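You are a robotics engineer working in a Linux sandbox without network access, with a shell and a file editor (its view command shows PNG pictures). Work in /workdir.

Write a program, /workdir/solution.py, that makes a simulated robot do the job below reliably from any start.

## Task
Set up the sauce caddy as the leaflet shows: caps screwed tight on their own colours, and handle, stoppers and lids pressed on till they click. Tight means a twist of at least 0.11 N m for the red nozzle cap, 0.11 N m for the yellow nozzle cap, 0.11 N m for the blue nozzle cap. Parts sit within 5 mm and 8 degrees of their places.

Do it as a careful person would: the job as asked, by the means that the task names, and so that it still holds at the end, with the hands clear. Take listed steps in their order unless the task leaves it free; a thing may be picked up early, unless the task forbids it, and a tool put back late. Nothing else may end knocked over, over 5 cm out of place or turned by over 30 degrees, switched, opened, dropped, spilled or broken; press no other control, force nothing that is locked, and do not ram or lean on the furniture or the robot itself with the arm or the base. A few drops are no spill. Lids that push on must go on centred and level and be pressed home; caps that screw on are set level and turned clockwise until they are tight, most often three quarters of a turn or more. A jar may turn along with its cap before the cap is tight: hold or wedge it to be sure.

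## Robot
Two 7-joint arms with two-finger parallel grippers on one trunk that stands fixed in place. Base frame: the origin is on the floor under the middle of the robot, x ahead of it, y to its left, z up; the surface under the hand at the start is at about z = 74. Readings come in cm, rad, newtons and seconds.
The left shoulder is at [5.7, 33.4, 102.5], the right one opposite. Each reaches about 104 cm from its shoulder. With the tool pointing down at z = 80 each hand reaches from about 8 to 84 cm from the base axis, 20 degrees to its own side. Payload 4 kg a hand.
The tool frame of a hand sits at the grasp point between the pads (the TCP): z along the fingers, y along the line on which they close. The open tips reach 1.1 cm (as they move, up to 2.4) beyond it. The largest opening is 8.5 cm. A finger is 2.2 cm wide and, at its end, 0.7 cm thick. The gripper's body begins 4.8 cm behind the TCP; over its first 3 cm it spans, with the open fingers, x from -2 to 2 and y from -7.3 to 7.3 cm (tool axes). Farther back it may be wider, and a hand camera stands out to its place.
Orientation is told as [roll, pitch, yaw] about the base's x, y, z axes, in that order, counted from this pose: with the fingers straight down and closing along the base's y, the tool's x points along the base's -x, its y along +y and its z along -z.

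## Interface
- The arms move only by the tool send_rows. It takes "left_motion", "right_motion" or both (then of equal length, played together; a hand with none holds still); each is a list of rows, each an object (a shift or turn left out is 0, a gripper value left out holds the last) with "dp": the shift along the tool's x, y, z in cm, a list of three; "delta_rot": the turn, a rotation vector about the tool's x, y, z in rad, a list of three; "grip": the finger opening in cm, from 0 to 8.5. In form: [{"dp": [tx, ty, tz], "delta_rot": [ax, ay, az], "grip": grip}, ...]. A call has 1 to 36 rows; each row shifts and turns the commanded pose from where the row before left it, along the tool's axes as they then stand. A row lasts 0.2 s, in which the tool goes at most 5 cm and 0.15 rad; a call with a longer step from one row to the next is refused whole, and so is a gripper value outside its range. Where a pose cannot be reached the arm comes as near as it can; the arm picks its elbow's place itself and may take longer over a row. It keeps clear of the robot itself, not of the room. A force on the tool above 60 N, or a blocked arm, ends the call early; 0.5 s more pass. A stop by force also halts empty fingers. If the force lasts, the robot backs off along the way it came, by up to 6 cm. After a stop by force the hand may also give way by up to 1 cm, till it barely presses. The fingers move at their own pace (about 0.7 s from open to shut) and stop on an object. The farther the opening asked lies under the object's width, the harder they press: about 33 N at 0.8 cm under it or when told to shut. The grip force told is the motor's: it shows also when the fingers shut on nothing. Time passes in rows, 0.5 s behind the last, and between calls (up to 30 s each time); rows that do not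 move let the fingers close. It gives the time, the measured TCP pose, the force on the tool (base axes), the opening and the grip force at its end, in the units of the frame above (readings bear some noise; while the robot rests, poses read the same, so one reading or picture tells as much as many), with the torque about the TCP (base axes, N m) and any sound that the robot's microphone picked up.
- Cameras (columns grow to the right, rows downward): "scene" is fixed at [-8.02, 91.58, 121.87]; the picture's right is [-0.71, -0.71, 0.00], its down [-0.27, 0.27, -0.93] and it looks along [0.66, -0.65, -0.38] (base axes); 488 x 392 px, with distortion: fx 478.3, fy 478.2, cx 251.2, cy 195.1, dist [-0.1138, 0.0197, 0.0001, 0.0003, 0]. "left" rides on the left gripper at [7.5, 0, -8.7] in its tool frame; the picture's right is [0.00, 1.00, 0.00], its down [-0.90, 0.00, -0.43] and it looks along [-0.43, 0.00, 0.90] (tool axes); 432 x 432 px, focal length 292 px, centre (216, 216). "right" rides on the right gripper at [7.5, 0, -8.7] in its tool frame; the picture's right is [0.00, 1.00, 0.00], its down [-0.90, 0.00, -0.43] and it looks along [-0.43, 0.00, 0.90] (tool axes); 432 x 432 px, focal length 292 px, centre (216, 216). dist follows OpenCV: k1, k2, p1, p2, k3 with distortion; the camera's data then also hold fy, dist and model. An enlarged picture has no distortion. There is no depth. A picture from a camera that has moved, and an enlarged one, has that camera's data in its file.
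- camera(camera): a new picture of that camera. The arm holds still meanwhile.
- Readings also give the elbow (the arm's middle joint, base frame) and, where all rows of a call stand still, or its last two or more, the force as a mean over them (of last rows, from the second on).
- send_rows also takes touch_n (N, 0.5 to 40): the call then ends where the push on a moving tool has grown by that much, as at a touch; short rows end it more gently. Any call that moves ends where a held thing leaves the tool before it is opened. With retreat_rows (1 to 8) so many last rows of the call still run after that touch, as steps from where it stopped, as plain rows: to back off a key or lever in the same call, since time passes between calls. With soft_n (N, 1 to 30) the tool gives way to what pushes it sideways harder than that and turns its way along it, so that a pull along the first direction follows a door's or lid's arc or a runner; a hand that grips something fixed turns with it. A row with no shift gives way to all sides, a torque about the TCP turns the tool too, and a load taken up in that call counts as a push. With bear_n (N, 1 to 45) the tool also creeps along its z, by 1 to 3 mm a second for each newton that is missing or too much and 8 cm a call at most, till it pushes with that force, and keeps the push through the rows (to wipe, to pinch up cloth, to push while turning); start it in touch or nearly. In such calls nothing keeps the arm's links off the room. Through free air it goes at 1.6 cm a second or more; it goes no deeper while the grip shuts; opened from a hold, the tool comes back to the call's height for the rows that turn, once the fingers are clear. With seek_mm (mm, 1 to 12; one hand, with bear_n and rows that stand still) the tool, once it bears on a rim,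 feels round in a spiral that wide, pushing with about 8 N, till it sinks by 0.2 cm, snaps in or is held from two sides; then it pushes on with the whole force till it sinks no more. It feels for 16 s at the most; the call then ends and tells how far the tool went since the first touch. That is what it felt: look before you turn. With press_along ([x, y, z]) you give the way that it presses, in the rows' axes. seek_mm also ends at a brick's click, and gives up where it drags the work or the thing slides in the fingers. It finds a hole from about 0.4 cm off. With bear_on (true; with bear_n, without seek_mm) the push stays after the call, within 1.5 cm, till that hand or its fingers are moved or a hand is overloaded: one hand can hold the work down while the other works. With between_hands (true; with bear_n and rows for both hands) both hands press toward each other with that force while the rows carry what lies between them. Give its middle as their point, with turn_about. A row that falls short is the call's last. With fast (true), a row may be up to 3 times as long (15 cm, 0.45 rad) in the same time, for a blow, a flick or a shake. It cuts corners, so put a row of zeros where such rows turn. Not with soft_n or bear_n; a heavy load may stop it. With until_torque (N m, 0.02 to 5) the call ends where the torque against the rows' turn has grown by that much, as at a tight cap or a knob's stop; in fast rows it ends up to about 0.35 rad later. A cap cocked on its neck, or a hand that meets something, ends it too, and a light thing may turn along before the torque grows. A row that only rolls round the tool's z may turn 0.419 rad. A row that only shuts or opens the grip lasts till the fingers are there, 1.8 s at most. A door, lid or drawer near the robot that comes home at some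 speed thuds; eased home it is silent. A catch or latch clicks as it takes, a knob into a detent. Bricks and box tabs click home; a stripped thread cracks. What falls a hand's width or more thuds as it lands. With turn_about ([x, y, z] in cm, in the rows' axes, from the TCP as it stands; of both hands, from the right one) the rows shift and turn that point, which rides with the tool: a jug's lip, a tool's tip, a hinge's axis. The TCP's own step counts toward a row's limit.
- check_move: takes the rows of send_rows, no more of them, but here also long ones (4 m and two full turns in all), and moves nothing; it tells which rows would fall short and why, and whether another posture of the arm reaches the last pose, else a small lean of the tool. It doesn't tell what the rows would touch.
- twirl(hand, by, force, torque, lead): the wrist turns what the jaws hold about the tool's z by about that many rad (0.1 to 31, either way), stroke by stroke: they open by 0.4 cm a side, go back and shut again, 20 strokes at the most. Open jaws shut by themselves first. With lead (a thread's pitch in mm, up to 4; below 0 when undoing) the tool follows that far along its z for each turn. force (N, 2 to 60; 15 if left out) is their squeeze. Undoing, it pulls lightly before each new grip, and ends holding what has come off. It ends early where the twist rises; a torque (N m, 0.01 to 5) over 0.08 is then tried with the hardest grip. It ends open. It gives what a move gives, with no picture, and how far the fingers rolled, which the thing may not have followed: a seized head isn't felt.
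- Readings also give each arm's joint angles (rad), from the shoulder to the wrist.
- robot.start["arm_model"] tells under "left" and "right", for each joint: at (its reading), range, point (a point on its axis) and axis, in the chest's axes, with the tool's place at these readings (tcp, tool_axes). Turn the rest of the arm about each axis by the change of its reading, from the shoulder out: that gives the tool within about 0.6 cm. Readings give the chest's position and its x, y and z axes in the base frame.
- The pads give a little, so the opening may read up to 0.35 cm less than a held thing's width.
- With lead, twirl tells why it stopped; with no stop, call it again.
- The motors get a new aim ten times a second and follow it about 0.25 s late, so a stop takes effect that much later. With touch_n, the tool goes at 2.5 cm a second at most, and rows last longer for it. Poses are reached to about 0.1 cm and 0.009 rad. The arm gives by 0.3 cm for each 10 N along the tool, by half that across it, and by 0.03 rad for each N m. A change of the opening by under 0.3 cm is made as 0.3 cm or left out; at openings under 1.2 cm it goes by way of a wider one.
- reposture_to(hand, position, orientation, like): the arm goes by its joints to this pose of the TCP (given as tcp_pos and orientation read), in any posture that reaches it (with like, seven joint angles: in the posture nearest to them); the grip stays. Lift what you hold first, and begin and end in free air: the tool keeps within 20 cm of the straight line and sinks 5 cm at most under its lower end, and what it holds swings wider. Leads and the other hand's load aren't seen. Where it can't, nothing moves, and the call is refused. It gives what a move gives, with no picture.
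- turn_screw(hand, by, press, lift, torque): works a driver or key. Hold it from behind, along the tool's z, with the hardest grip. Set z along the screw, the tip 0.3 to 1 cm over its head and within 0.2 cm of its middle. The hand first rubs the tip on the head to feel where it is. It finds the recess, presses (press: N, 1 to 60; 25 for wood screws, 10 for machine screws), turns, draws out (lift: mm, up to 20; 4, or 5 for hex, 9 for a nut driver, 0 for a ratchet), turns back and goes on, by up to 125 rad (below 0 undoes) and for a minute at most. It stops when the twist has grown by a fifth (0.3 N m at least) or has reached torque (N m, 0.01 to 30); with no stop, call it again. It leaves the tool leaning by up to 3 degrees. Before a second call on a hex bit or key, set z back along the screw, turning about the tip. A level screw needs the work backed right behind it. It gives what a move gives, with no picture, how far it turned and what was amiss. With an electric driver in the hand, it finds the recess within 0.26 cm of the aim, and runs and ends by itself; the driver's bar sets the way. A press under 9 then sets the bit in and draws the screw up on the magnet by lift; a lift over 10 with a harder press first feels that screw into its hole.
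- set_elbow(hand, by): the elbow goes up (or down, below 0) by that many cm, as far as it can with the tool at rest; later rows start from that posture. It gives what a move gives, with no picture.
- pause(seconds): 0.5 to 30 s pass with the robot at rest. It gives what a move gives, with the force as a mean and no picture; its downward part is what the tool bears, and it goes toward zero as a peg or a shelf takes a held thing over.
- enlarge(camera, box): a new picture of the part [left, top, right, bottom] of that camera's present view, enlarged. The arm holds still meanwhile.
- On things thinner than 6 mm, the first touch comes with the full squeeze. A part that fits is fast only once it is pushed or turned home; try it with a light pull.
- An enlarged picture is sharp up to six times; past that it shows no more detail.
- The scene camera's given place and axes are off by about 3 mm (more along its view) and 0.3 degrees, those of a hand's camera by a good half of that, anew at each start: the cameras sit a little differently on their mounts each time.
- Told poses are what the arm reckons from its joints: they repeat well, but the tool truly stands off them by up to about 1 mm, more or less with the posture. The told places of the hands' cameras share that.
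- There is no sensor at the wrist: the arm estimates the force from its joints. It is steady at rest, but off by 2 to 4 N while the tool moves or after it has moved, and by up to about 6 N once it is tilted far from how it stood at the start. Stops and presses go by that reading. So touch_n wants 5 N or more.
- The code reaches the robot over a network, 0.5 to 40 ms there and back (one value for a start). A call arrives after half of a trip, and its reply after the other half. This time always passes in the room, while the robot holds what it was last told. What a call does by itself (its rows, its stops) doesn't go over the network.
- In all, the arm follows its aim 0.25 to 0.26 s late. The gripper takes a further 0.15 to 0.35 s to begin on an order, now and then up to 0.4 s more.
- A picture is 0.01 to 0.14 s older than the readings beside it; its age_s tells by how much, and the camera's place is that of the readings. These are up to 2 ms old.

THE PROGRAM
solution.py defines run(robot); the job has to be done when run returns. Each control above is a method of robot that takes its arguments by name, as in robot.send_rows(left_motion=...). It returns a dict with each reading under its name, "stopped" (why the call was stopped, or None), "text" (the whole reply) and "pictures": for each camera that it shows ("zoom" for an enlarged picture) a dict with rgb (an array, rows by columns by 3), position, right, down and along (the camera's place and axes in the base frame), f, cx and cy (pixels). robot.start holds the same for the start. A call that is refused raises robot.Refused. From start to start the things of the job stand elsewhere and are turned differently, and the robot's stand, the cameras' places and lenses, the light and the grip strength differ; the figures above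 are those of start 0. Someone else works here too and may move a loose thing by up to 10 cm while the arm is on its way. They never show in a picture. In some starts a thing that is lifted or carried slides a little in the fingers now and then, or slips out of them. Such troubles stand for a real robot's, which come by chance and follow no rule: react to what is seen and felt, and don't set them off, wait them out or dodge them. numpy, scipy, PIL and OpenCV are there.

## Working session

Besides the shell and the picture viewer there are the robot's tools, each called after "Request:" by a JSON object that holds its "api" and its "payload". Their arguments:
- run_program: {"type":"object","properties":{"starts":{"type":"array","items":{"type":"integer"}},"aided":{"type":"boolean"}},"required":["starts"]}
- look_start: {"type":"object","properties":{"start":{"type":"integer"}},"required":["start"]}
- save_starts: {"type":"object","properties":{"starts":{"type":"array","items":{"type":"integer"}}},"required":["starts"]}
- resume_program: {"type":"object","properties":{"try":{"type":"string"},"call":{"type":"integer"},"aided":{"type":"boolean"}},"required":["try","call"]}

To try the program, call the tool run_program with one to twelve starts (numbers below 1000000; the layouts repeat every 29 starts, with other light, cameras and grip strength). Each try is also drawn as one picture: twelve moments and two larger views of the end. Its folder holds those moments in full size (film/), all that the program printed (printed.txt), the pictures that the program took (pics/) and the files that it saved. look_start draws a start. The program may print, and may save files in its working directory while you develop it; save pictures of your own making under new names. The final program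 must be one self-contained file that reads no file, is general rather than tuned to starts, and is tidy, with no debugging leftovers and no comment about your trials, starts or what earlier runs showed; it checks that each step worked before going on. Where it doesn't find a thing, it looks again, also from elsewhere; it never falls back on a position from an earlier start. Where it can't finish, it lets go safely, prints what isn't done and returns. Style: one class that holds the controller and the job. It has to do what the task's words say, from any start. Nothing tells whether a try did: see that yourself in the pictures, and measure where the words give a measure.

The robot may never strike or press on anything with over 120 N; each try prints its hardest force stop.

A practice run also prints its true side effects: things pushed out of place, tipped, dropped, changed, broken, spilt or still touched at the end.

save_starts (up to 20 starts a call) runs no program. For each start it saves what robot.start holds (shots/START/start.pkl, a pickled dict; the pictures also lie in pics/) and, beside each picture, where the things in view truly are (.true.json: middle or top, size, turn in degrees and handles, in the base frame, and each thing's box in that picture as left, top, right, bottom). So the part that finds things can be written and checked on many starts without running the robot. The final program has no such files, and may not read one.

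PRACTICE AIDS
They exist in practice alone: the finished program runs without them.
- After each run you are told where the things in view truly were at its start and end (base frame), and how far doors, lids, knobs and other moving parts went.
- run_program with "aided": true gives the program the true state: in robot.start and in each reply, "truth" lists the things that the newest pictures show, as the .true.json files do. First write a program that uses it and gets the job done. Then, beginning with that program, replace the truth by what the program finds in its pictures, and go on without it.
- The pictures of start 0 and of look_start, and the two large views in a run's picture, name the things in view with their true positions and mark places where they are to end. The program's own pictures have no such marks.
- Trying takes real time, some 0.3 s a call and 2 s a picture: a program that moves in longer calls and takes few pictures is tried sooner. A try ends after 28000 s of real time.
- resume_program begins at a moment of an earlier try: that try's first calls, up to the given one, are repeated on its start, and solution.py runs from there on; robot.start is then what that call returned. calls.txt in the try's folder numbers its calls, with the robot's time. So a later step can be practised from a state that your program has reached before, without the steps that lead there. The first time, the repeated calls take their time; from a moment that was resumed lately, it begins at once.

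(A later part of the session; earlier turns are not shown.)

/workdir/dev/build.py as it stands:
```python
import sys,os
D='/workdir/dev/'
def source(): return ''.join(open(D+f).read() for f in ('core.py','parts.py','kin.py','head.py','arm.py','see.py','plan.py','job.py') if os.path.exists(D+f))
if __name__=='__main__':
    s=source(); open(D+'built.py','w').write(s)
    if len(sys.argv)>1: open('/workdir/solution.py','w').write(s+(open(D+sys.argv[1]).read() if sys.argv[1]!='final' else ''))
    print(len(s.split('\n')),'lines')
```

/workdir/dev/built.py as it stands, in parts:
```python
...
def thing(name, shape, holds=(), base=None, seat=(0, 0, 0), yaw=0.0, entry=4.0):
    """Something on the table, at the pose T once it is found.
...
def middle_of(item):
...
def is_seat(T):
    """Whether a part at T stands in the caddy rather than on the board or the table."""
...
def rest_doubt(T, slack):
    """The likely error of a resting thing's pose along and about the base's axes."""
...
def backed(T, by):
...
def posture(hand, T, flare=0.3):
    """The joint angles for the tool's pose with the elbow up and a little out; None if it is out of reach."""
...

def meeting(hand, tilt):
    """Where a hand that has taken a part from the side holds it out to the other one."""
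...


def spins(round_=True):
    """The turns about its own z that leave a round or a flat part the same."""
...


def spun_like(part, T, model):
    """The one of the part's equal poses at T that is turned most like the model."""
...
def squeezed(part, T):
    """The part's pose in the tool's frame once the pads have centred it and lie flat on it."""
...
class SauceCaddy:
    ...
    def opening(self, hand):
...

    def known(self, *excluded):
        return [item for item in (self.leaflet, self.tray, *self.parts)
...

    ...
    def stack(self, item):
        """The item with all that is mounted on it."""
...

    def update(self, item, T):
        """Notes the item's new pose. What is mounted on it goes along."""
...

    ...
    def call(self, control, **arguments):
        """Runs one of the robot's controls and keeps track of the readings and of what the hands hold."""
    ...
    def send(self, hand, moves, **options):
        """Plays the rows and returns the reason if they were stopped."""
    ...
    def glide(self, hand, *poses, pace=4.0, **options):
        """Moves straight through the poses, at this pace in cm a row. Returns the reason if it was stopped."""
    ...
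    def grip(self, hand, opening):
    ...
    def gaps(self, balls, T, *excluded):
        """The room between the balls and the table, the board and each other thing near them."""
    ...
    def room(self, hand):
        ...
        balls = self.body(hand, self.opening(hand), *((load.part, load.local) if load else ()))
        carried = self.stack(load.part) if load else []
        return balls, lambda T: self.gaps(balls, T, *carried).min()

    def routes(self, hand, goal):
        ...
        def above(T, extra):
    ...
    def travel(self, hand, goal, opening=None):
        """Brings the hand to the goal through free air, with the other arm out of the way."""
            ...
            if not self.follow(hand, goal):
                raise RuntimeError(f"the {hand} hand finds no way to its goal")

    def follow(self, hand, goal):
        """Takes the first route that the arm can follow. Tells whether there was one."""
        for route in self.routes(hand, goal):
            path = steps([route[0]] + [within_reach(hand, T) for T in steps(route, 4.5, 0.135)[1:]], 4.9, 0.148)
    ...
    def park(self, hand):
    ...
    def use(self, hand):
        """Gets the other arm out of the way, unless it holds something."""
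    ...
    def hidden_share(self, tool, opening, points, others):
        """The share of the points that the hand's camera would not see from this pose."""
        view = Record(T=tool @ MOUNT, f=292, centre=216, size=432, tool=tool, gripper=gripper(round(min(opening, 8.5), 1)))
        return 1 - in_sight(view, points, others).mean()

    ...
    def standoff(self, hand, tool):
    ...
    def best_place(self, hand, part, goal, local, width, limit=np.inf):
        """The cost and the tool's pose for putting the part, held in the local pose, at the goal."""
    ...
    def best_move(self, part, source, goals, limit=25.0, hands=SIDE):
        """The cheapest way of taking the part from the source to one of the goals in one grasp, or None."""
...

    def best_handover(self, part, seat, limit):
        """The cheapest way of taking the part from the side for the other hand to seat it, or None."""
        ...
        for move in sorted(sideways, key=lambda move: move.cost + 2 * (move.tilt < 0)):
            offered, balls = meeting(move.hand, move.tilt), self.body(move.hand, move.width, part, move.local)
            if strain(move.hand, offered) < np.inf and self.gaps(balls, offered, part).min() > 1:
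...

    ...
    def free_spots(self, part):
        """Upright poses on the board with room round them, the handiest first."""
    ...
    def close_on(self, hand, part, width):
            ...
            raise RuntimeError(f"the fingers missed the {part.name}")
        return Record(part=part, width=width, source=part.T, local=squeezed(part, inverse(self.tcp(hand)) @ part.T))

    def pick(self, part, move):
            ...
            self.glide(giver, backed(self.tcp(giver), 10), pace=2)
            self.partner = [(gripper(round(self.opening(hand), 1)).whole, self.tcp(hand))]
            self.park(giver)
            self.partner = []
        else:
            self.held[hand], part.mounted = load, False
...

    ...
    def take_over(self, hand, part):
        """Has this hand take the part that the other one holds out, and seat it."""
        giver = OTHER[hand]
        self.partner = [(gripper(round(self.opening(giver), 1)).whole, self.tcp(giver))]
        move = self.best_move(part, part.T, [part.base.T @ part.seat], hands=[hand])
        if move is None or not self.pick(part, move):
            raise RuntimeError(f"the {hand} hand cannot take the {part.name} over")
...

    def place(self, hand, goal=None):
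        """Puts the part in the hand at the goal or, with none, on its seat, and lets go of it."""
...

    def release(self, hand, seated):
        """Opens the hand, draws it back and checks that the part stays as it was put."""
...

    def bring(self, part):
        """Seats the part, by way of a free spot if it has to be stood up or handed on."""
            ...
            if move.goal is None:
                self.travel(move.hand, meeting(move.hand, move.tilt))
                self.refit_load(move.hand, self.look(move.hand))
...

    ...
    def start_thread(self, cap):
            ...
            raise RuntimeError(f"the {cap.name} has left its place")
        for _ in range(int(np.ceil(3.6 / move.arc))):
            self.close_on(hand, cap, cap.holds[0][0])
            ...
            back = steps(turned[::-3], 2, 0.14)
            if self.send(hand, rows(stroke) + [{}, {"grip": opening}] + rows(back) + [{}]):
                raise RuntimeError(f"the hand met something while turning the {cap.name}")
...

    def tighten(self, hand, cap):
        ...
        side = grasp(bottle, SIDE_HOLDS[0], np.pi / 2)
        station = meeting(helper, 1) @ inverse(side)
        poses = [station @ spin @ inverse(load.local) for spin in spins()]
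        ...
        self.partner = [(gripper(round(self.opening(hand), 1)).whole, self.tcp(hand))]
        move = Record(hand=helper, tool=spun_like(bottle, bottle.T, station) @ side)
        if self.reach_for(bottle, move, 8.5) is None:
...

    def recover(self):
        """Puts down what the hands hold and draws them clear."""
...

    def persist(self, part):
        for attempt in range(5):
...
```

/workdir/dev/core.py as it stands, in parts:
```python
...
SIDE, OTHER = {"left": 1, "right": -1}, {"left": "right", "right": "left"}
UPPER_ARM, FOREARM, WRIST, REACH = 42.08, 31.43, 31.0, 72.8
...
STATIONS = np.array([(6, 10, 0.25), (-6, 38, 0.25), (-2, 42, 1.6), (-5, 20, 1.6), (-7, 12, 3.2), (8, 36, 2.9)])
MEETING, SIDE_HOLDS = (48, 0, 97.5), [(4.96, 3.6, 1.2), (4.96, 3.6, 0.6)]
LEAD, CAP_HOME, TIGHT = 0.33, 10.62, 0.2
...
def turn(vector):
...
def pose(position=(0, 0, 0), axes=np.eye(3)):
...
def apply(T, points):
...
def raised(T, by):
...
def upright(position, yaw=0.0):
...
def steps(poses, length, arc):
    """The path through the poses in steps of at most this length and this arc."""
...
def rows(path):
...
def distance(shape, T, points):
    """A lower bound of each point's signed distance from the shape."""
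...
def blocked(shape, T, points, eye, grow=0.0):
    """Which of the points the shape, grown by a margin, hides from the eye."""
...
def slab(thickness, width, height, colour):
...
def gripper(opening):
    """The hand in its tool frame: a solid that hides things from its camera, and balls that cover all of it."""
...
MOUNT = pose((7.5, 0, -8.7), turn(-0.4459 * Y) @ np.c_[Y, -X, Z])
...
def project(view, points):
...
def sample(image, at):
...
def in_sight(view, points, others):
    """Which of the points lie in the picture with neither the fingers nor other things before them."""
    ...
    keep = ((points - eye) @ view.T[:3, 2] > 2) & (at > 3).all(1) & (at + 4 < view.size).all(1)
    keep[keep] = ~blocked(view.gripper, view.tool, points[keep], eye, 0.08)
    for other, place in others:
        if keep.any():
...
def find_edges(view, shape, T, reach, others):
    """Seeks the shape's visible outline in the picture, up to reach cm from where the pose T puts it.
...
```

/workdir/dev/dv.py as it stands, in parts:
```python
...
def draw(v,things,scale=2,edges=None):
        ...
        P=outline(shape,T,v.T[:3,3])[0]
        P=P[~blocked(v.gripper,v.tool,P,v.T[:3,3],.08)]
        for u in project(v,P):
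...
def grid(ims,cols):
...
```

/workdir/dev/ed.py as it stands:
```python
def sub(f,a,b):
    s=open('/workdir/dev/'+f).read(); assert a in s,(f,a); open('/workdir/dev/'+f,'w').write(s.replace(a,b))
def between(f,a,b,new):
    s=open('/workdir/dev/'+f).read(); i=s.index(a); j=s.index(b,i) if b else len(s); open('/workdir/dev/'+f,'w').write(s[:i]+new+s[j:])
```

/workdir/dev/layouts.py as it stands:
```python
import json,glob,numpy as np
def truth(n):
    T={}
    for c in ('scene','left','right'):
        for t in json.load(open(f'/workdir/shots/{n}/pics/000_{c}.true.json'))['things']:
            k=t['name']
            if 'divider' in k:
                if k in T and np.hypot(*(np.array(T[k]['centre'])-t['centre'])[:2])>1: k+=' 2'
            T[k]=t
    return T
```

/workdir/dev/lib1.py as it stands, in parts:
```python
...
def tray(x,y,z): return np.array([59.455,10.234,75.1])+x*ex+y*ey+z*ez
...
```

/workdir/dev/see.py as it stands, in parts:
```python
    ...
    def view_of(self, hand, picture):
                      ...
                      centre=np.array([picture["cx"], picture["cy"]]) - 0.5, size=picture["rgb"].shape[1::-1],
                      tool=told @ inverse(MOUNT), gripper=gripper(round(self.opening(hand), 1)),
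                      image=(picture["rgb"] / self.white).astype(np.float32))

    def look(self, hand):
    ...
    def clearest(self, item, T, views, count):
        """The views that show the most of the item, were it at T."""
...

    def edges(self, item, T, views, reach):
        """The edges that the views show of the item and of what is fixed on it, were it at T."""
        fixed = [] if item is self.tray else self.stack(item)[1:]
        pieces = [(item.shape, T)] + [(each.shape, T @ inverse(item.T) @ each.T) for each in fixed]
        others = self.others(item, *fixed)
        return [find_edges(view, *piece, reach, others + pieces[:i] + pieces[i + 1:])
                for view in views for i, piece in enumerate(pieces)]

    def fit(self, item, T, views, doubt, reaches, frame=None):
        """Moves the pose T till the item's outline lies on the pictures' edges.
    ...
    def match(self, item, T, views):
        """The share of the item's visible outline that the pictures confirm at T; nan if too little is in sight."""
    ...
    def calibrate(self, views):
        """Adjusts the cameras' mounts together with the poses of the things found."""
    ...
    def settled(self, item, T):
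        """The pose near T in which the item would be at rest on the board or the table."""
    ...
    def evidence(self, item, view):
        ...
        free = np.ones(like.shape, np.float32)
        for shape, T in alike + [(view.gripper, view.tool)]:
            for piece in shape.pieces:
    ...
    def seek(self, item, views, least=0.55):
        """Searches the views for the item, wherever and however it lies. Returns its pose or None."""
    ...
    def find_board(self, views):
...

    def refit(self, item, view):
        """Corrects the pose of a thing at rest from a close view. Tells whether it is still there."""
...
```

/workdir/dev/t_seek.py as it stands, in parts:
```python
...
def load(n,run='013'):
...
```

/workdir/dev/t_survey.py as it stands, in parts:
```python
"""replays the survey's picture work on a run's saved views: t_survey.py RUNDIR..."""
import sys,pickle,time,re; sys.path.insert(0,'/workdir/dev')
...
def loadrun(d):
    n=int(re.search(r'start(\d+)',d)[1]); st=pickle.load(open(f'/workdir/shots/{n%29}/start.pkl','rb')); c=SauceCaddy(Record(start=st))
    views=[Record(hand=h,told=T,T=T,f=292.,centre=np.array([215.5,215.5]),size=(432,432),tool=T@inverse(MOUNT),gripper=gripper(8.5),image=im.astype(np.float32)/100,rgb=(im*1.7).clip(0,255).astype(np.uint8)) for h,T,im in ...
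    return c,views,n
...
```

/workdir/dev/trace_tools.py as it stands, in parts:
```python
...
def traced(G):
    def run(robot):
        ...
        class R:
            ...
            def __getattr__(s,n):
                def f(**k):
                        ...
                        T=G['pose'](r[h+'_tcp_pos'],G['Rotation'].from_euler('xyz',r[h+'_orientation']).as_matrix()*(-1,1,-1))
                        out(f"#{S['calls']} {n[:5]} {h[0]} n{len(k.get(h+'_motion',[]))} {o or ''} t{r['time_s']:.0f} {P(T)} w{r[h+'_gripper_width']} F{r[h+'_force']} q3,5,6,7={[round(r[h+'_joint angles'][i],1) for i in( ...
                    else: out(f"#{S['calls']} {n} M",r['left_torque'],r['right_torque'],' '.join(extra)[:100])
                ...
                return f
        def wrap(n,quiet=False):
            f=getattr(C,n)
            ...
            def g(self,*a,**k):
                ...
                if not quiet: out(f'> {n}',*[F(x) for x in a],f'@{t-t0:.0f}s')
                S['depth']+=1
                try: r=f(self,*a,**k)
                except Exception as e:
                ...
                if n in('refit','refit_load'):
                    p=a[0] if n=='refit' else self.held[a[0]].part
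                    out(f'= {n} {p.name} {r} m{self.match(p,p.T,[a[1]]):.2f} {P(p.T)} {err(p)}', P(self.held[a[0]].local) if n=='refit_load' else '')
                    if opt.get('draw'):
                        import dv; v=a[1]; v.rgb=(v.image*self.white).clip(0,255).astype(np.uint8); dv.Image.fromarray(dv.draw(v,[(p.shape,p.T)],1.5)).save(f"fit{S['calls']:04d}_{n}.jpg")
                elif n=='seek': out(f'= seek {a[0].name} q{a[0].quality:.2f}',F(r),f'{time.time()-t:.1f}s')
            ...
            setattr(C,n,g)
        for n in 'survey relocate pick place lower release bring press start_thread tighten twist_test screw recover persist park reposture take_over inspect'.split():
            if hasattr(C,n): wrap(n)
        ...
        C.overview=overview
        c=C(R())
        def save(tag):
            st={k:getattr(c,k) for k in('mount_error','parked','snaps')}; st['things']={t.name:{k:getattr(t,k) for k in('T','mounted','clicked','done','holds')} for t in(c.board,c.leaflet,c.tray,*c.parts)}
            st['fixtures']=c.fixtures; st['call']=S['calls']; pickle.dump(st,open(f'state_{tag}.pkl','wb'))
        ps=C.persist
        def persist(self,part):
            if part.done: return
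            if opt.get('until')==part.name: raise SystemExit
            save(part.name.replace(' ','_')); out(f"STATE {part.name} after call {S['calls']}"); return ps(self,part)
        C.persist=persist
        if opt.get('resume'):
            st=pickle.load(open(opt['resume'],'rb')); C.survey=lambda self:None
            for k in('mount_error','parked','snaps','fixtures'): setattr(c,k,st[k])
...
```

View /tmp/s2.png

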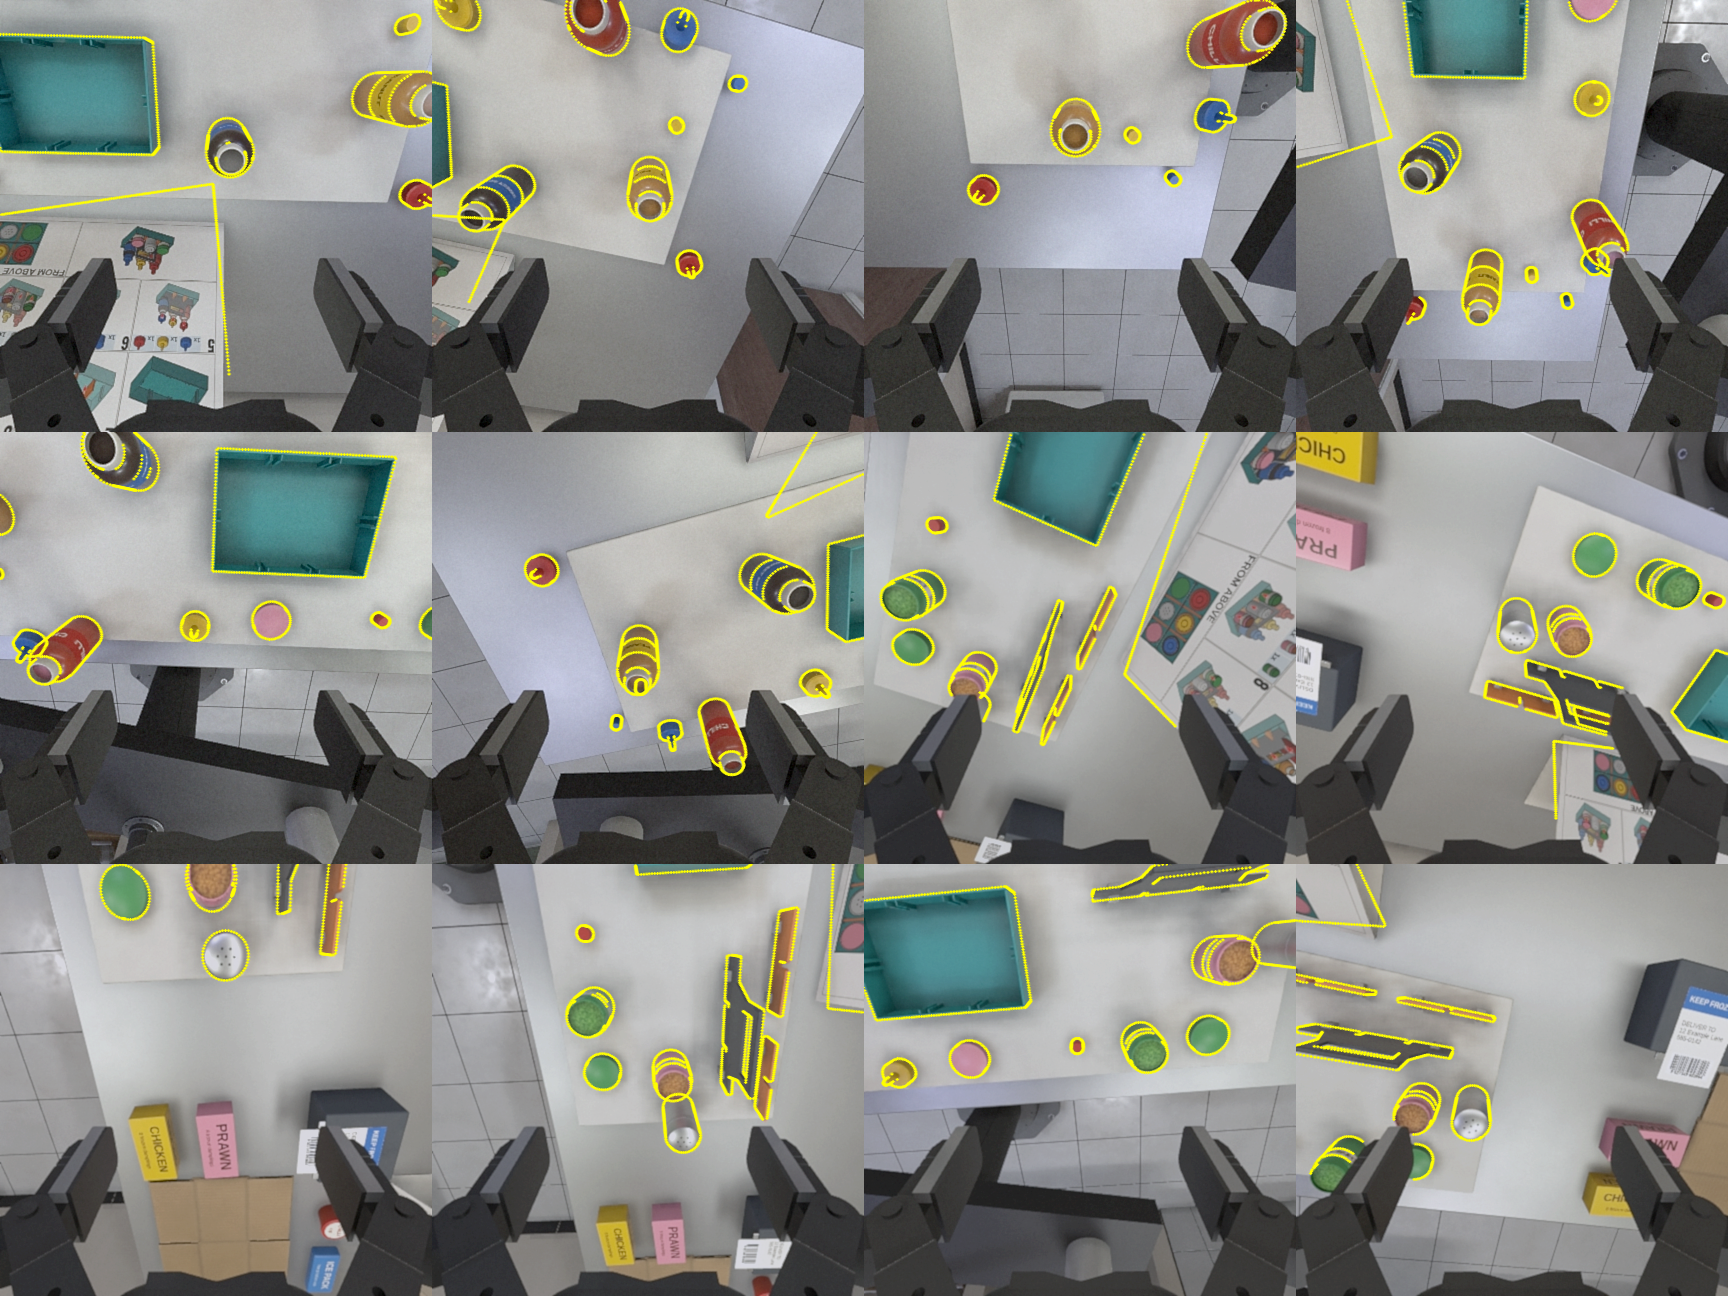

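```bash
cd /workdir/dev && cat > t_leaf.py <<'EOF'
from t_survey import *
import t_seek
def get(d):
    if d.isdigit(): c,views=t_seek.load(int(d)); n=int(d)
    else: c,views,n=loadrun(d)
    c.tray.T=c.seek(c.tray,views,.4); c.calibrate(views); c.find_board(views); return c,views,n
if __name__=='__main__':
  ims=[]
  for d in sys.argv[1:]:
    c,views,n=get(d); t=time.time(); c.find_leaflet(views); L=inverse(c.board.T)@c.leaflet.T
    print(n,L[:3,3].round(1),np.degrees(np.arctan2(-L[0,1],L[1,1])).round(1),round(c.leaflet.quality,2),round(time.time()-t,1))
    # rectified on the fitted plane
    ys,zs=np.arange(26,-26,-.125),np.arange(34,-4,-.125); G=apply(c.leaflet.T,np.stack([np.zeros((len(zs),len(ys)))-.15,*np.meshgrid(ys,zs)],-1))
    acc=np.zeros(G.shape); w=np.zeros(G.shape[:2])
    for v in views:
        m=in_sight(v,G.reshape(-1,3),[]).reshape(G.shape[:2]); acc+=sample(v.image,project(v,G))*m[...,None]; w+=m
    im=(acc/np.maximum(w,1)[...,None]*190).clip(0,255).astype(np.uint8); cv2.rectangle(im,(40,32),(376,272),(255,255,0)); ims.append(im)
  dv.grid(ims,4).save('/tmp/leaf.png')
EOF
OMP_NUM_THREADS=1 python3 t_leaf.py ../runs/014_start2 1 7 14 18 15 3
```

```text
2 [16.9 -4.2  0.7] 10.0 4.58 0.8
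1 [18.5  6.2  0.7] -3.4 4.5 0.9
7 [18.6  1.4  0.7] -8.1 4.34 1.6
14 [21.8  3.7  0.7] -11.3 4.93 0.5
18 [ 17.9 -13.6   0.7] 0.7 4.67 1.2
15 [ 20.7 -11.4   0.7] 4.2 4.81 0.8
3 [21.2 -0.4  0.7] -6.0 4.64 1.0
```

View /tmp/leaf.png

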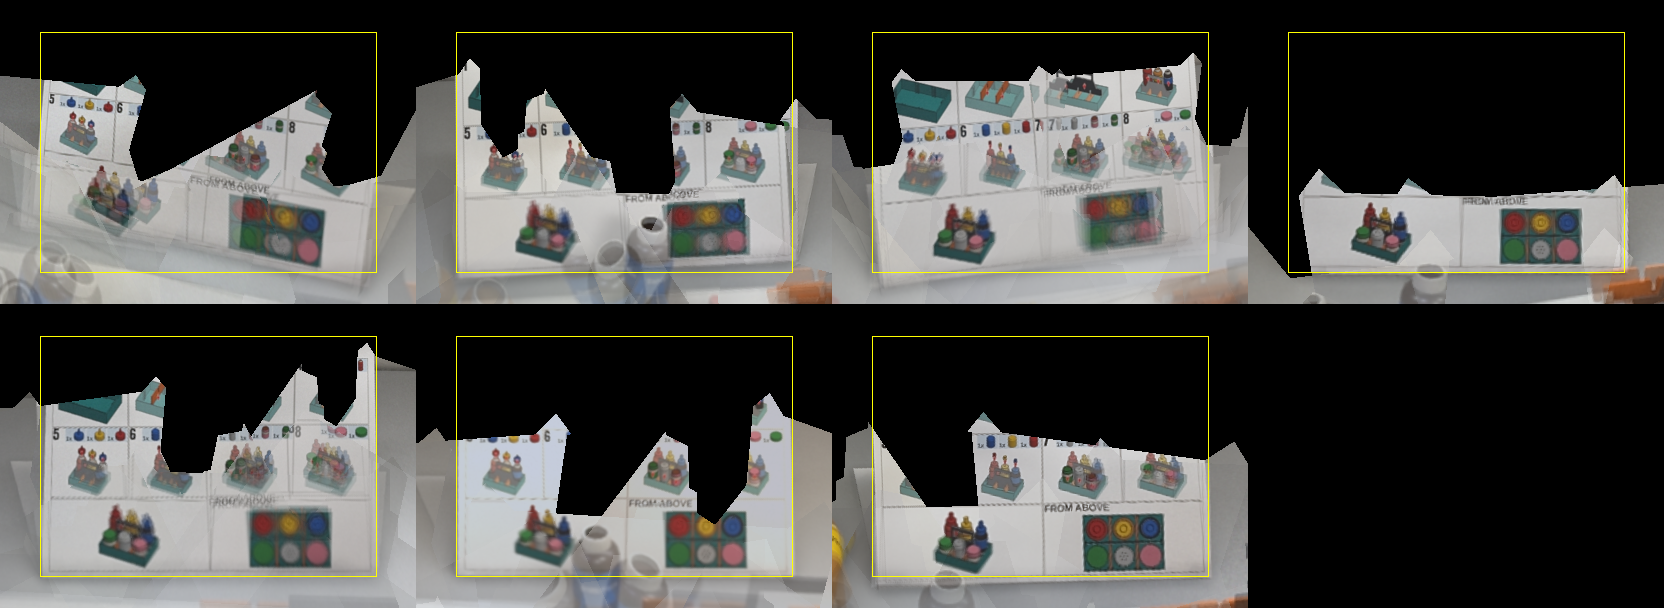

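```bash
cd /workdir/dev && cat > /tmp/e2.py <<'EOF'
import sys; sys.path.insert(0,'/workdir/dev')
from ed import *
between('see.py','    def find_leaflet(','    def find_parts(','''    def find_leaflet(self, views):
        """Finds the leaflet behind the board by its drawing of the caddy from above."""
        drawing, found = thing("drawing", slab(0.1, 10.1, 7, "teal")), []
        for x, y, yaw in product((17, 21, 25), np.arange(-30, 11, 4), (-0.12, 0.12)):
            T = self.board.T @ pose((x, y, 1.55), turn(Z * yaw) @ turn(Y * 0.43))
            near = self.clearest(drawing, T, views, 4)
            T = self.fit(drawing, T, near, (3, 3, 0.05, 0.002, 0.002, 0.15), (3, 3, 2, 1.5, 1, 0.6, 0.4))
            found.append((np.nan_to_num(self.match(drawing, T, near)), T))
        self.leaflet.quality, T = max(found, key=lambda pair: pair[0])
        self.leaflet.T = T @ pose((0.1, 10.5, -0.9))

''')
EOF
python3 /tmp/e2.py && python3 build.py && OMP_NUM_THREADS=1 python3 t_leaf.py ../runs/014_start2 1 7 14 18 15 3
```

```text
1572 lines
2 [19.4 -2.4  0.7] -1.2 0.55 1.9
1 [19.2  6.3  0.7] -0.5 0.6 1.6
7 [19.4  1.1  0.7] -2.1 0.66 2.3
14 [22.   3.6  0.7] -11.4 0.6 1.1
18 [ 18.  -13.3   0.7] 1.1 0.59 2.2
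15 [ 21.  -11.    0.7] 3.4 0.46 1.7
3 [20.6 -0.3  0.7] -3.8 0.62 1.5
```

View /tmp/leaf.png

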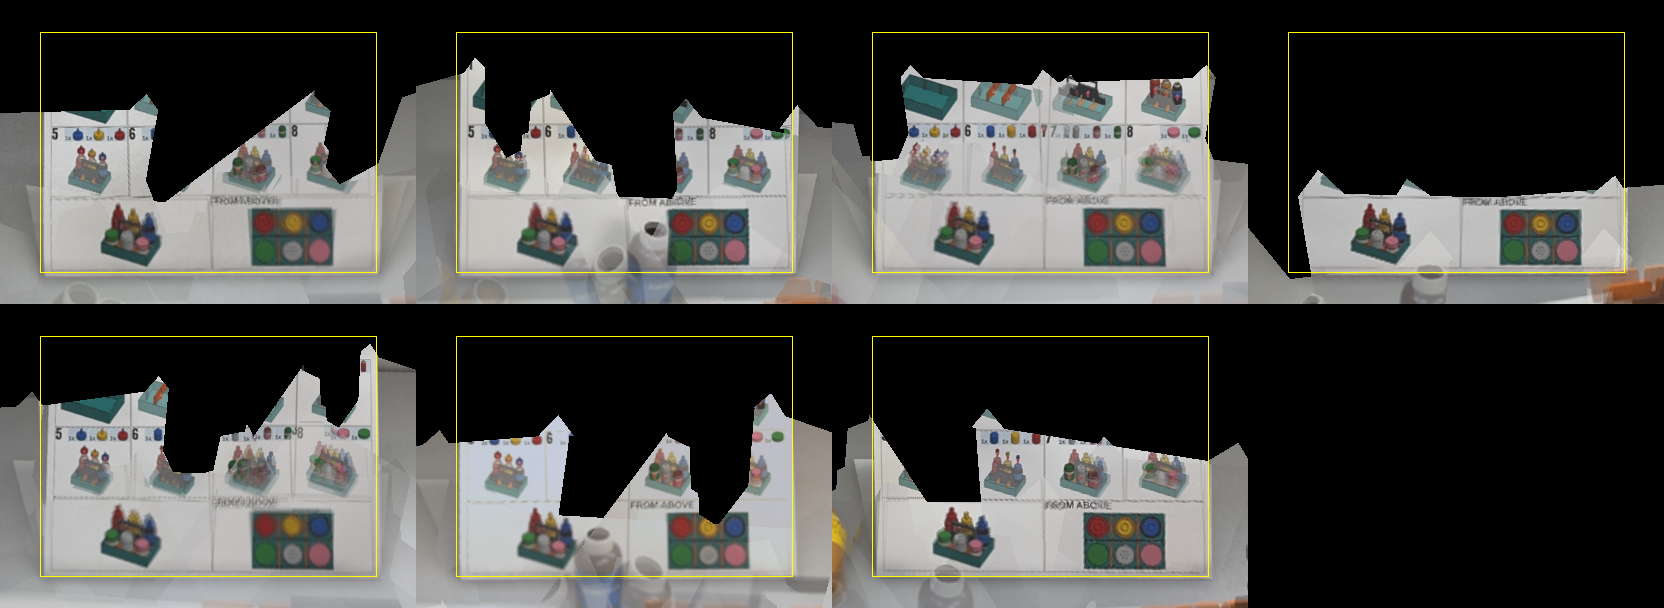

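```bash
cd /workdir/dev && cat > /tmp/t3.py <<'EOF'
import sys; sys.path.insert(0,'/workdir/dev')
from t_leaf import *
from scipy.optimize import minimize
for d in ['../runs/014_start2','7','18','1','3']:
    c,views,n=get(d); c.find_leaflet(views)
    ys,zs=np.arange(19,-19,-.4),np.arange(24,1,-.4); L=np.stack([np.zeros((len(zs),len(ys)))-.15,*np.meshgrid(ys,zs)],-1)
    G0=apply(c.leaflet.T,L); M=[cv2.erode(in_sight(v,G0.reshape(-1,3),[]).reshape(G0.shape[:2]).astype(np.uint8),np.ones((7,7)))>0 for v in views]
    S=[cv2.GaussianBlur(cv2.cvtColor(v.image,cv2.COLOR_RGB2HSV)[...,1],None,1.5) for v in views]
    def cost(p):
        G=apply(c.leaflet.T@pose((p[0],0,0),turn((0,p[1]/20,p[2]/20))),L); A=np.array([sample(s,project(v,G)) for s,v in zip(S,views)]); m=np.array(M)
        mean=(A*m).sum(0)/np.maximum(m.sum(0),1); return (np.abs(A-mean)*m).sum()/m.sum()
    r=minimize(cost,[0,0,0],method='Nelder-Mead',options=dict(initial_simplex=np.vstack([np.zeros(3),np.eye(3)*.7]),xatol=.02))
    print(n,round(cost([0,0,0]),4),round(r.fun,4),'normal',r.x[0].round(2),'tilt',(r.x[1]/20).round(3),'yaw',(r.x[2]/20).round(3))
EOF
OMP_NUM_THREADS=1 python3 /tmp/t3.py
```

```text
2 0.0156 0.012 normal -0.06 tilt 0.104 yaw -0.007
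7 0.0119 0.0067 normal -0.08 tilt 0.092 yaw -0.003
18 0.0183 0.0078 normal -0.02 tilt 0.088 yaw -0.007
1 0.0175 0.0148 normal -0.29 tilt 0.107 yaw 0.005
3 0.0096 0.0072 normal -0.04 tilt 0.087 yaw -0.013
```

```bash
cd /workdir/dev && sed -i 's/pose((x, y, 1.55), turn(Z \* yaw) @ turn(Y \* 0.43))/pose((x, y, 1.45), turn(Z * yaw) @ turn(Y * np.pi \/ 6))/' see.py && python3 build.py && OMP_NUM_THREADS=1 python3 t_leaf.py ../runs/014_start2 1 7 14 18 15 3 && OMP_NUM_THREADS=1 python3 /tmp/t3.py
```

```text
1572 lines
2 [19.3 -2.4  0.6] -1.5 0.58 1.9
1 [19.   6.3  0.6] -0.1 0.54 1.6
7 [19.2  1.1  0.6] -2.2 0.63 2.3
14 [21.9  3.7  0.6] -11.5 0.58 1.1
18 [ 17.8 -13.3   0.6] 0.5 0.63 2.1
15 [ 20.9 -11.1   0.6] 3.5 0.41 1.7
3 [20.6 -0.3  0.6] -4.5 0.55 1.5
2 0.0119 0.0118 normal -0.04 tilt 0.009 yaw -0.005
7 0.0073 0.0069 normal 0.09 tilt 0.002 yaw -0.002
18 0.0086 0.008 normal 0.08 tilt -0.004 yaw 0.003
1 0.0152 0.015 normal -0.13 tilt 0.026 yaw -0.002
3 0.0073 0.0071 normal -0.05 tilt -0.004 yaw -0.002
```

```bash
cd /workdir/dev && cat > /tmp/e3.py <<'EOF'
import sys; sys.path.insert(0,'/workdir/dev')
from ed import *
sub('core.py','''    keep[keep] = ~blocked(view.gripper, view.tool, points[keep], eye, 0.08)
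''','''    for hand, tool in view.hands:
        keep[keep] = ~blocked(hand, tool, points[keep], eye, 0.08)
''')
sub('core.py','''MEETING, SIDE_HOLDS = (48, 0, 97.5), [''','''SIDE_HOLDS = [''')
sub('see.py','''                      tool=told @ inverse(MOUNT), gripper=gripper(round(self.opening(hand), 1)),
''','''                      hands=[(gripper(round(self.opening(hand), 1)), told @ inverse(MOUNT)), self.solid_of(OTHER[hand])],
''')
sub('see.py','alike + [(view.gripper, view.tool)]','alike + view.hands')
sub('plan.py','tool=tool, gripper=gripper(round(min(opening, 8.5), 1)))','hands=[(gripper(round(min(opening, 8.5), 1)), tool)])')
between('see.py','    def edges(','    def fit(','''    def edges(self, item, T, views, reach):
        """The edges that the views show of the item and of what is fixed on it, were it at T."""
        pieces = [(item.shape, T)] + [(each.shape, T @ inverse(item.T) @ each.T) for each in self.stack(item)[1:]]
        others = self.others(*self.stack(item))
        return [find_edges(view, *pieces[i], reach, others + pieces[:i] + pieces[i + 1:])
                for view in views for i in range(1 if item is self.tray else len(pieces))]

''')
between('see.py','    def refit(',None,'''    def best_fit(self, item, T, views, doubts, frame=None):
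        """A fit close to T, or one farther off if that is clearly better, with its match."""
        close, far = (self.fit(item, T, views, doubt, reaches, frame) for doubt, reaches in zip(
            doubts, ((0.5, 0.35, 0.25, 0.2), (1.8, 1.4, 1, 0.7, 0.5, 0.3, 0.2))))
        fits = [(np.nan_to_num(self.match(item, fit, views), nan=0.5), fit) for fit in (close, far)]
        return fits[int(fits[1][0] > fits[0][0] + 0.08)]

    def refit(self, item, *views):
        """Corrects the pose of a thing, and of what it is fixed to, from close views. Tells whether it is there."""
        item = self.root(item)
        for hand, load in self.held.items():
            if load and load.part is item:
                return self.refit_load(hand, *views)
        quality, T = self.best_fit(item, item.T, views, [rest_doubt(item.T, slack) for slack in (0.4, 2)])
        if quality > 0.4:
            self.update(item, T)
        return quality > 0.4

    def refit_load(self, hand, *views):
        """Corrects the pose of the part in the hand, which may have slid. Tells whether it is there."""
        load, tcp = self.held[hand], self.tcp(hand)
        quality, T = self.best_fit(load.part, tcp @ load.grasped, views, [(0.15, 0.04, 0.06, 0.005, 0.02, 0.005),
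                                                                          (0.8, 0.1, 0.8, 0.02, 0.25, 0.02)], tcp)
        if quality > 0.4:
            load.local = inverse(tcp) @ T
            self.update(load.part, T)
        return quality > 0.4

    def look_round(self, item, hand):
        """Views of the item's last known place from three sides."""
        return [self.view_over(hand, middle_of(item) - turn(Z * bearing) @ X * 4, bearing, 103)
                for bearing in SIDE[hand] * np.array([0.4, 1.6, 2.8])]

    def relocate(self, item, hand, views=()):
        """Looks for a thing that is not where it was, first round that place and then all over the board."""
        item = self.root(item)
        views = list(views) or (self.look_round(item, hand) if item.T is not None else [])
        if item.mounted:
            self.relocate(self.tray, hand, views)
            if self.refit(item, *views):
                return
        for scatter in (0, 1, None):
            T = self.seek(item, views, 0.5) if views else None
            if T is not None:
                self.update(item, T)
                item.mounted = False
                return
            if scatter is None or any(self.held.values()):
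                raise RuntimeError(f"the {item.name} is nowhere to be seen")
            self.overview(views, scatter)
''')
between('head.py','    def update(',None,'''    def root(self, item):
        """The bottle or jar that the item is mounted on, or else the item itself."""
        return self.root(item.base) if item.mounted and item.base is not self.tray else item

    def update(self, item, T):
        """Notes the item's new pose. What is mounted on it goes along."""
        for each in self.stack(item)[1:]:
            each.T = T @ inverse(item.T) @ each.T
        item.T = T
''')
sub('head.py','''    def known(''','''    def solid_of(self, hand):
        return gripper(round(self.opening(hand), 1)).whole, self.tcp(hand)

    def known(''')
sub('arm.py','''        carried = self.stack(load.part) if load else []
        return balls, lambda T: self.gaps(balls, T, *carried).min()
''','''        carried, other = self.stack(load.part) if load else [], self.solid_of(OTHER[hand])
        return balls, lambda T: min(*self.gaps(balls, T, *carried), *distance(*other, apply(T, balls[:, :3])) - balls[:, 3])
''')
sub('arm.py','''                raise RuntimeError(f"the {hand} hand finds no way to its goal")
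''','''                raise RuntimeError(f"the {hand} hand finds no way to its goal")
        joints, now = posture(hand, goal), self.state[f"{hand}_joint angles"]
        if joints is not None and np.cos(joints[1]) > np.cos(now[1]) + 0.07:
            self.call("set_elbow", hand=hand, by=UPPER_ARM * (np.cos(joints[1]) - np.cos(now[1])))
''')
between('kin.py','def meeting(','def spins(','')
sub('plan.py','''    def best_handover(''','''    def meeting(self, hand, tilt):
        """Where a hand that has taken a part from the side holds it out to the other one."""
        spot = np.clip(self.board.T[0, 3] - 10, 44, 52), -6 * SIDE[hand], 97.5
        return pose(spot, turn(Z * SIDE[hand] * 1.75) @ turn(Y * np.pi / 2) * (-1, 1, -1)) @ upright((0, 0, 0), np.pi * (tilt < 0))

    def best_handover(''')
sub('plan.py','offered, balls = meeting(','offered, balls = self.meeting(')
sub('job.py','self.travel(move.hand, meeting(','self.travel(move.hand, self.meeting(')
sub('job.py','station = meeting(','station = self.meeting(')
sub('job.py','''        return Record(part=part, width=width, source=part.T, local=squeezed(part, inverse(self.tcp(hand)) @ part.T))
''','''        local = squeezed(part, inverse(self.tcp(hand)) @ part.T)
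        return Record(part=part, width=width, source=part.T, grasped=local, local=local)
''')
sub('job.py','''            self.partner = [(gripper(round(self.opening(hand), 1)).whole, self.tcp(hand))]
            self.park(giver)
            self.partner = []
''','''            self.park(giver)
''')
between('job.py','        giver = OTHER[hand]\n        self.partner','        if move is None or','''        self.partner = [self.solid_of(OTHER[hand])]
        move = self.best_move(part, part.T, [part.base.T @ part.seat], hands=[hand])
        self.partner = []
''')
sub('job.py','''        self.partner = [(gripper(round(self.opening(hand), 1)).whole, self.tcp(hand))]
        move = Record(hand=helper''','''        move = Record(hand=helper''')
between('job.py','    def release(','    def bring(','''    def release(self, hand, seating):
        """Opens the hand, draws it back and checks that the part stays as it was put."""
        load, self.held[hand] = self.held[hand], None
        part, T = load.part, load.part.T
        seat = spun_like(part, part.base.T @ part.seat, T)
        self.update(part, pose((*T[:2, 3], seat[2, 3]), seat[:3, :3]) if seating else self.settled(part, T))
        self.grip(hand, load.width + 0.8)
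        self.glide(hand, self.standoff(hand, self.tcp(hand)), pace=1.5)
        view = self.look(hand)
        if seating:
            self.refit(part.base, view)
            seat = spun_like(part, part.base.T @ part.seat, T)
        if not self.refit(part, view) or seating and norm(part.T[:2, 3] - seat[:2, 3]) > 0.7:
            part.mounted = seating
            self.relocate(part, hand)
        else:
            part.mounted = seating
        if part.mounted and part.base is not self.tray:
            part.T = spun_like(part, part.base.T @ part.seat, T)

''')
between('job.py','        for _ in range(int(np.ceil(3.6','            if self.send(hand, rows(stroke)','''        for _ in range(int(np.ceil(3.4 / move.arc))):
            self.close_on(hand, cap, cap.holds[0][0])
            axis, start = pose(cap.T[:3, 3]), self.tcp(hand)
            turned = [axis @ upright((0, 0, 0), -arc) @ inverse(axis) @ start
                      for arc in np.linspace(0, move.arc, int(move.arc / 0.145) + 2)]
            stroke, back = steps([start, *(raised(T, -0.7) for T in turned), turned[-1]], 0.8, 0.148), turned[::-1]
''')
between('job.py','    def recover(','    def persist(','''    def put_down(self, hand):
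        """Gets rid of the part in the hand: back where it came from, on a free spot or by way of the other hand."""
        load = self.held[hand]
        for goal in [load.source, *self.free_spots(load.part)[:4]]:
            if self.best_place(hand, load.part, goal, load.local, load.width)[1] is not None:
                return self.place(hand, None if is_seat(goal) else goal)
        self.take_over(OTHER[hand], load.part)

    def recover(self):
        """Draws the empty hands clear and puts down what a hand holds."""
        for hand in SIDE:
            if not self.held[hand] and not self.parked[hand]:
                self.grip(hand, self.opening(hand) + 0.6)
                self.glide(hand, backed(self.tcp(hand), 6 * (self.tcp(hand)[2, 3] < 100)), pace=1.5)
        for hand in SIDE:
            if self.held[hand]:
                self.use(hand)
                self.put_down(hand)

''')
sub('dv.py',"P=P[~blocked(v.gripper,v.tool,P,v.T[:3,3],.08)]","P=P[~blocked(*v.hands[0],P,v.T[:3,3],.08)]")
sub('t_survey.py',"tool=T@inverse(MOUNT),gripper=gripper(8.5),","hands=[(gripper(8.5),T@inverse(MOUNT))],")
sub('trace_tools.py','''                S['depth']+=1
                try:''','''                if n in('refit','refit_load') and len(a)==2 and not S.get('inref'):
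                    v=a[1]; rec=dict(kind=n,arg=a[0] if n=='refit_load' else a[0].name,call=S['calls'],truth=S['truth'],things=things(),fixtures=[(i,T) for i,(_,T) in enumerate(self.fixtures)],state={k:x for k,x in self.state.items() if k.startswith(('left','right'))},
                        held={h:l and {**vars(l),'part':l.part.name} for h,l in self.held.items()},view=dict(hand=v.hand,told=v.told,T=v.T,f=v.f,centre=v.centre,size=v.size),white=self.white,
                        png=G['cv2'].imencode('.png',(v.image*self.white).round().clip(0,255).astype(np.uint8))[1])
                    with open('fits.pkl','ab') as fh: pickle.dump(rec,fh)
                S['depth']+=1
                try:''')
sub('trace_tools.py','''        def wrap(n''','''        def things(): return {t.name:{k:getattr(t,k) for k in('T','mounted','clicked','done','holds')} for t in(c.board,c.leaflet,c.tray,*c.parts)}
        def wrap(n''')
sub('trace_tools.py',"p=a[0] if n=='refit' else self.held[a[0]].part","p=self.root(a[0]) if n=='refit' else self.held[a[0]].part")
sub('trace_tools.py',"dv.draw(v,[(p.shape,p.T)],1.5)","dv.draw(v,[(e.shape,e.T) for e in self.stack(p)[:1 if p is self.tray else 9]],1.5)")
sub('trace_tools.py',"' '.join(extra)[:260])","' '.join(extra)[:400 if n=='twirl' else 100].replace('the force on the tool changed by as much as was asked; the commanded pose','TOUCH'))")
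sub('trace_tools.py',"'survey relocate pick place lower release bring press start_thread tighten twist_test screw recover persist park reposture take_over inspect'","'survey relocate pick place release bring press start_thread tighten twist_test screw recover persist reposture take_over inspect put_down'")
sub('trace_tools.py',"            if opt.get('until')==part.name: raise SystemExit\n            save(part.name.replace(' ','_')); out(f\"STATE {part.name} after call {S['calls']}\"); return ps(self,part)","            save(part.name.replace(' ','_')); out(f\"STATE {part.name} after call {S['calls']}\")\n            if opt.get('until')==part.name: raise SystemExit\n            r=ps(self,part)\n            if not part.done: raise SystemExit")
sub('trace_tools.py',"        c=C(R())\n","""        c=C(R())
        rc=C.recover
        def recover(self):
            S['rec']=S.get('rec',0)+1
            if S['rec']>opt.get('setbacks',99): raise SystemExit
            return rc(self)
        C.recover=recover
""")
EOF
python3 /tmp/e3.py && echo '{"draw":1,"setbacks":2}' > opt.json && python3 build.py tail.py && python3 -m pyflakes built.py; OMP_NUM_THREADS=1 python3 t_survey.py ../runs/014_start2
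```

```text
1606 lines
2 24s tray [59.87 -7.25] 0.84 board [0.01 0.   0.  ] leaflet [12.3 24.  74.6]
left divider q0.87 -0.01,0.01,0.00 t0/0 | right divider q0.85 -0.05,-0.00,0.00 t0/0 | handle q0.67 -0.07,0.01,0.00 t0/0 | peanut bottle q0.76 -0.09,-0.04,0.05 t0/0 | chilli bottle q0.87 -0.05,-0.05,0.05 t0/0 | soy bottle q0.77 -0.03,-0.01,0.05 t0/0 | yellow cap q0.82 -0.10,-0.01,0.00 t0/0 | red cap q0.89 -0.12,0.02,0.00 t0/0 | blue cap q0.90 -0.07,0.01,0.02 t20/21 | yellow stopper q0.98 -0.07,-0.02,0.00 t0/0 | red stopper q0.98 -0.07,0.01,0.00 t0/0 | blue stopper q1.00 -0.16,-0.03,0.00 t0/0 | shaker q0.87 -0.07,0.04,0.00 t0/0 | green jar q0.76 -0.04,0.01,0.00 t0/0 | pink jar q0.61 0.02,-0.01,0.00 t0/0 | green lid q0.99 0.01,0.05,0.00 t0/0 | pink lid q0.97 -
python3.13: No module named pyflakes
```

Request:
{"api": "run_program", "payload": {"starts": [2,4], "aided": true}}

```text
start 2: the program ran to its end; ended at 1330 s after 783 calls; force stops 0; side effects: none; picture: runs/015_start2/film.png
truly, at the start (base frame, cm): short orange divider middle [74.4, -23.5, 76.8], turned -77.0 degrees; short orange divider middle [77.7, -38.1, 76.8], turned -77.0 degrees; chilli sauce bottle middle [37.9, 15.6, 80.7], turned 9.0 degrees; peanut sauce bottle middle [50.9, 27.5, 80.7], turned -138.0 degrees; sweet soy sauce bottle middle [60.3, 11.4, 80.7], turned -96.0 degrees; green topping jar middle [53.0, -32.7, 78.2], turned 84.0 degrees; pink topping jar middle [64.4, -39.2, 78.2], turned 117.0 degrees; steel pepper shaker middle [67.1, -45.8, 79.2], turned -172.0 degrees; black carrying handle middle [70.7, -32.0, 81.0], turned -77.0 degrees; red nozzle cap middle [61.4, 39.9, 76.1], turned 74.0 degrees; red tip stopper middle [51.1, -24.3,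 75.8], turned 58.0 degrees; yellow nozzle cap middle [43.4, 0.4, 76.9], turned 113.0 degrees; yellow tip stopper middle [43.4, 27.5, 75.8], turned 85.0 degrees; blue nozzle cap middle [33.9, 22.7, 76.6], turned 63.0 degrees; blue tip stopper middle [35.9, 31.9, 75.0], turned -84.0 degrees; green jar lid middle [55.0, -41.7, 75.6], turned -114.0 degrees
truly, at the end (base frame, cm): short orange divider middle [60.6, -10.2, 77.2], turned 14.0 degrees; short orange divider middle [59.2, -4.4, 77.2], turned 13.0 degrees; chilli sauce bottle middle [61.4, -0.8, 81.1], turned -134.0 degrees; peanut sauce bottle middle [62.8, -6.5, 81.1], turned 115.0 degrees; sweet soy sauce bottle middle [64.2, -12.2, 81.1], turned 106.0 degrees; green topping jar middle [55.6, -2.1, 78.6], turned 97.0 degrees; pink topping jar middle [58.3, -14.0, 78.6], turned -32.0 degrees; steel pepper shaker middle [57.0, -8.0, 79.6], turned 147.0 degrees; black carrying handle middle [59.9, -7.3, 81.4], turned -77.0 degrees; red nozzle cap middle [61.4, -0.8, 88.0], turned 119.0 degrees; red tip stopper middle [61.4, -0.8, 89.7], turned -29.0 degrees; yellow nozzle cap middle [62.8, -6.5, 88.0], turned -55.0 degrees; yellow tip stopper middle [62.8, -6.5, 89.7], turned -92.0 degrees; blue nozzle cap middle [64.2, -12.2, 88.0], turned 162.0 degrees; blue tip stopper middle [64.2, -12.2, 89.7], turned 170.0 degrees; green jar lid middle [55.6, -2.1, 81.7], turned -68.0 degrees
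The caddy is set up.
real 1730 s, robot 1330 s, calls 783

start 4: the program ran to its end; ended at 1275 s after 818 calls; force stops 0; side effects: none; picture: runs/015_start4/film.png
truly, at the start (base frame, cm): short orange divider middle [70.1, -14.3, 76.8], turned -77.0 degrees; short orange divider middle [73.4, -29.0, 76.8], turned -77.0 degrees; chilli sauce bottle middle [58.8, 42.1, 80.7], turned 68.0 degrees; peanut sauce bottle middle [33.8, 21.0, 80.7], turned -25.0 degrees; sweet soy sauce bottle middle [44.5, -3.0, 80.7], turned -116.0 degrees; green topping jar middle [58.6, -15.7, 78.2], turned -41.0 degrees; pink topping jar middle [48.4, -39.7, 78.2], turned 101.0 degrees; steel pepper shaker middle [47.5, -25.1, 79.2], turned -171.0 degrees; black carrying handle middle [66.4, -22.8, 81.0], turned -77.0 degrees; red nozzle cap middle [31.9, 35.2, 76.9], turned 123.0 degrees; red tip stopper middle [47.9, -10.0, 75.8], turned 85.0 degrees; yellow nozzle cap middle [66.8, 5.1, 76.9], turned 169.0 degrees; yellow tip stopper middle [53.8, 36.3, 75.8], turned -97.0 degrees; blue nozzle cap middle [46.9, 33.9, 76.9], turned -159.0 degrees; blue tip stopper middle [56.8, 30.5, 75.8], turned 1.0 degrees; green jar lid middle [68.5, -38.7, 75.5], turned 174.0 degrees
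truly, at the end (base frame, cm): short orange divider middle [56.3, -1.0, 77.2], turned 12.0 degrees; short orange divider middle [55.0, 4.8, 77.2], turned 12.0 degrees; chilli sauce bottle middle [57.3, 8.3, 81.1], turned 91.0 degrees; peanut sauce bottle middle [58.8, 2.9, 81.1], turned -31.0 degrees; sweet soy sauce bottle middle [59.9, -3.0, 81.1], turned -175.0 degrees; green topping jar middle [51.5, 7.2, 78.6], turned 67.0 degrees; pink topping jar middle [54.0, -4.7, 78.6], turned -139.0 degrees; steel pepper shaker middle [52.7, 1.4, 79.6], turned 68.0 degrees; black carrying handle middle [55.7, 1.9, 81.4], turned -78.0 degrees; red nozzle cap middle [57.3, 8.3, 88.0], turned -128.0 degrees; yellow nozzle cap middle [58.8, 2.9, 88.0], turned 4.0 degrees; blue nozzle cap middle [59.9, -3.0, 88.0], turned 87.0 degrees; blue tip stopper middle [59.9, -3.0, 89.7], turned -69.0 degrees; green jar lid middle [51.5, 7.2, 81.7], turned -138.0 degrees; pink jar lid middle [54.0, -4.7, 81.7], turned -128.0 degrees; chicken dumpling pack middle [57.1, -65.9, 76.0], turned -74.0 degrees
The caddy is set up.
real 1825 s, robot 1275 s, calls 818
```

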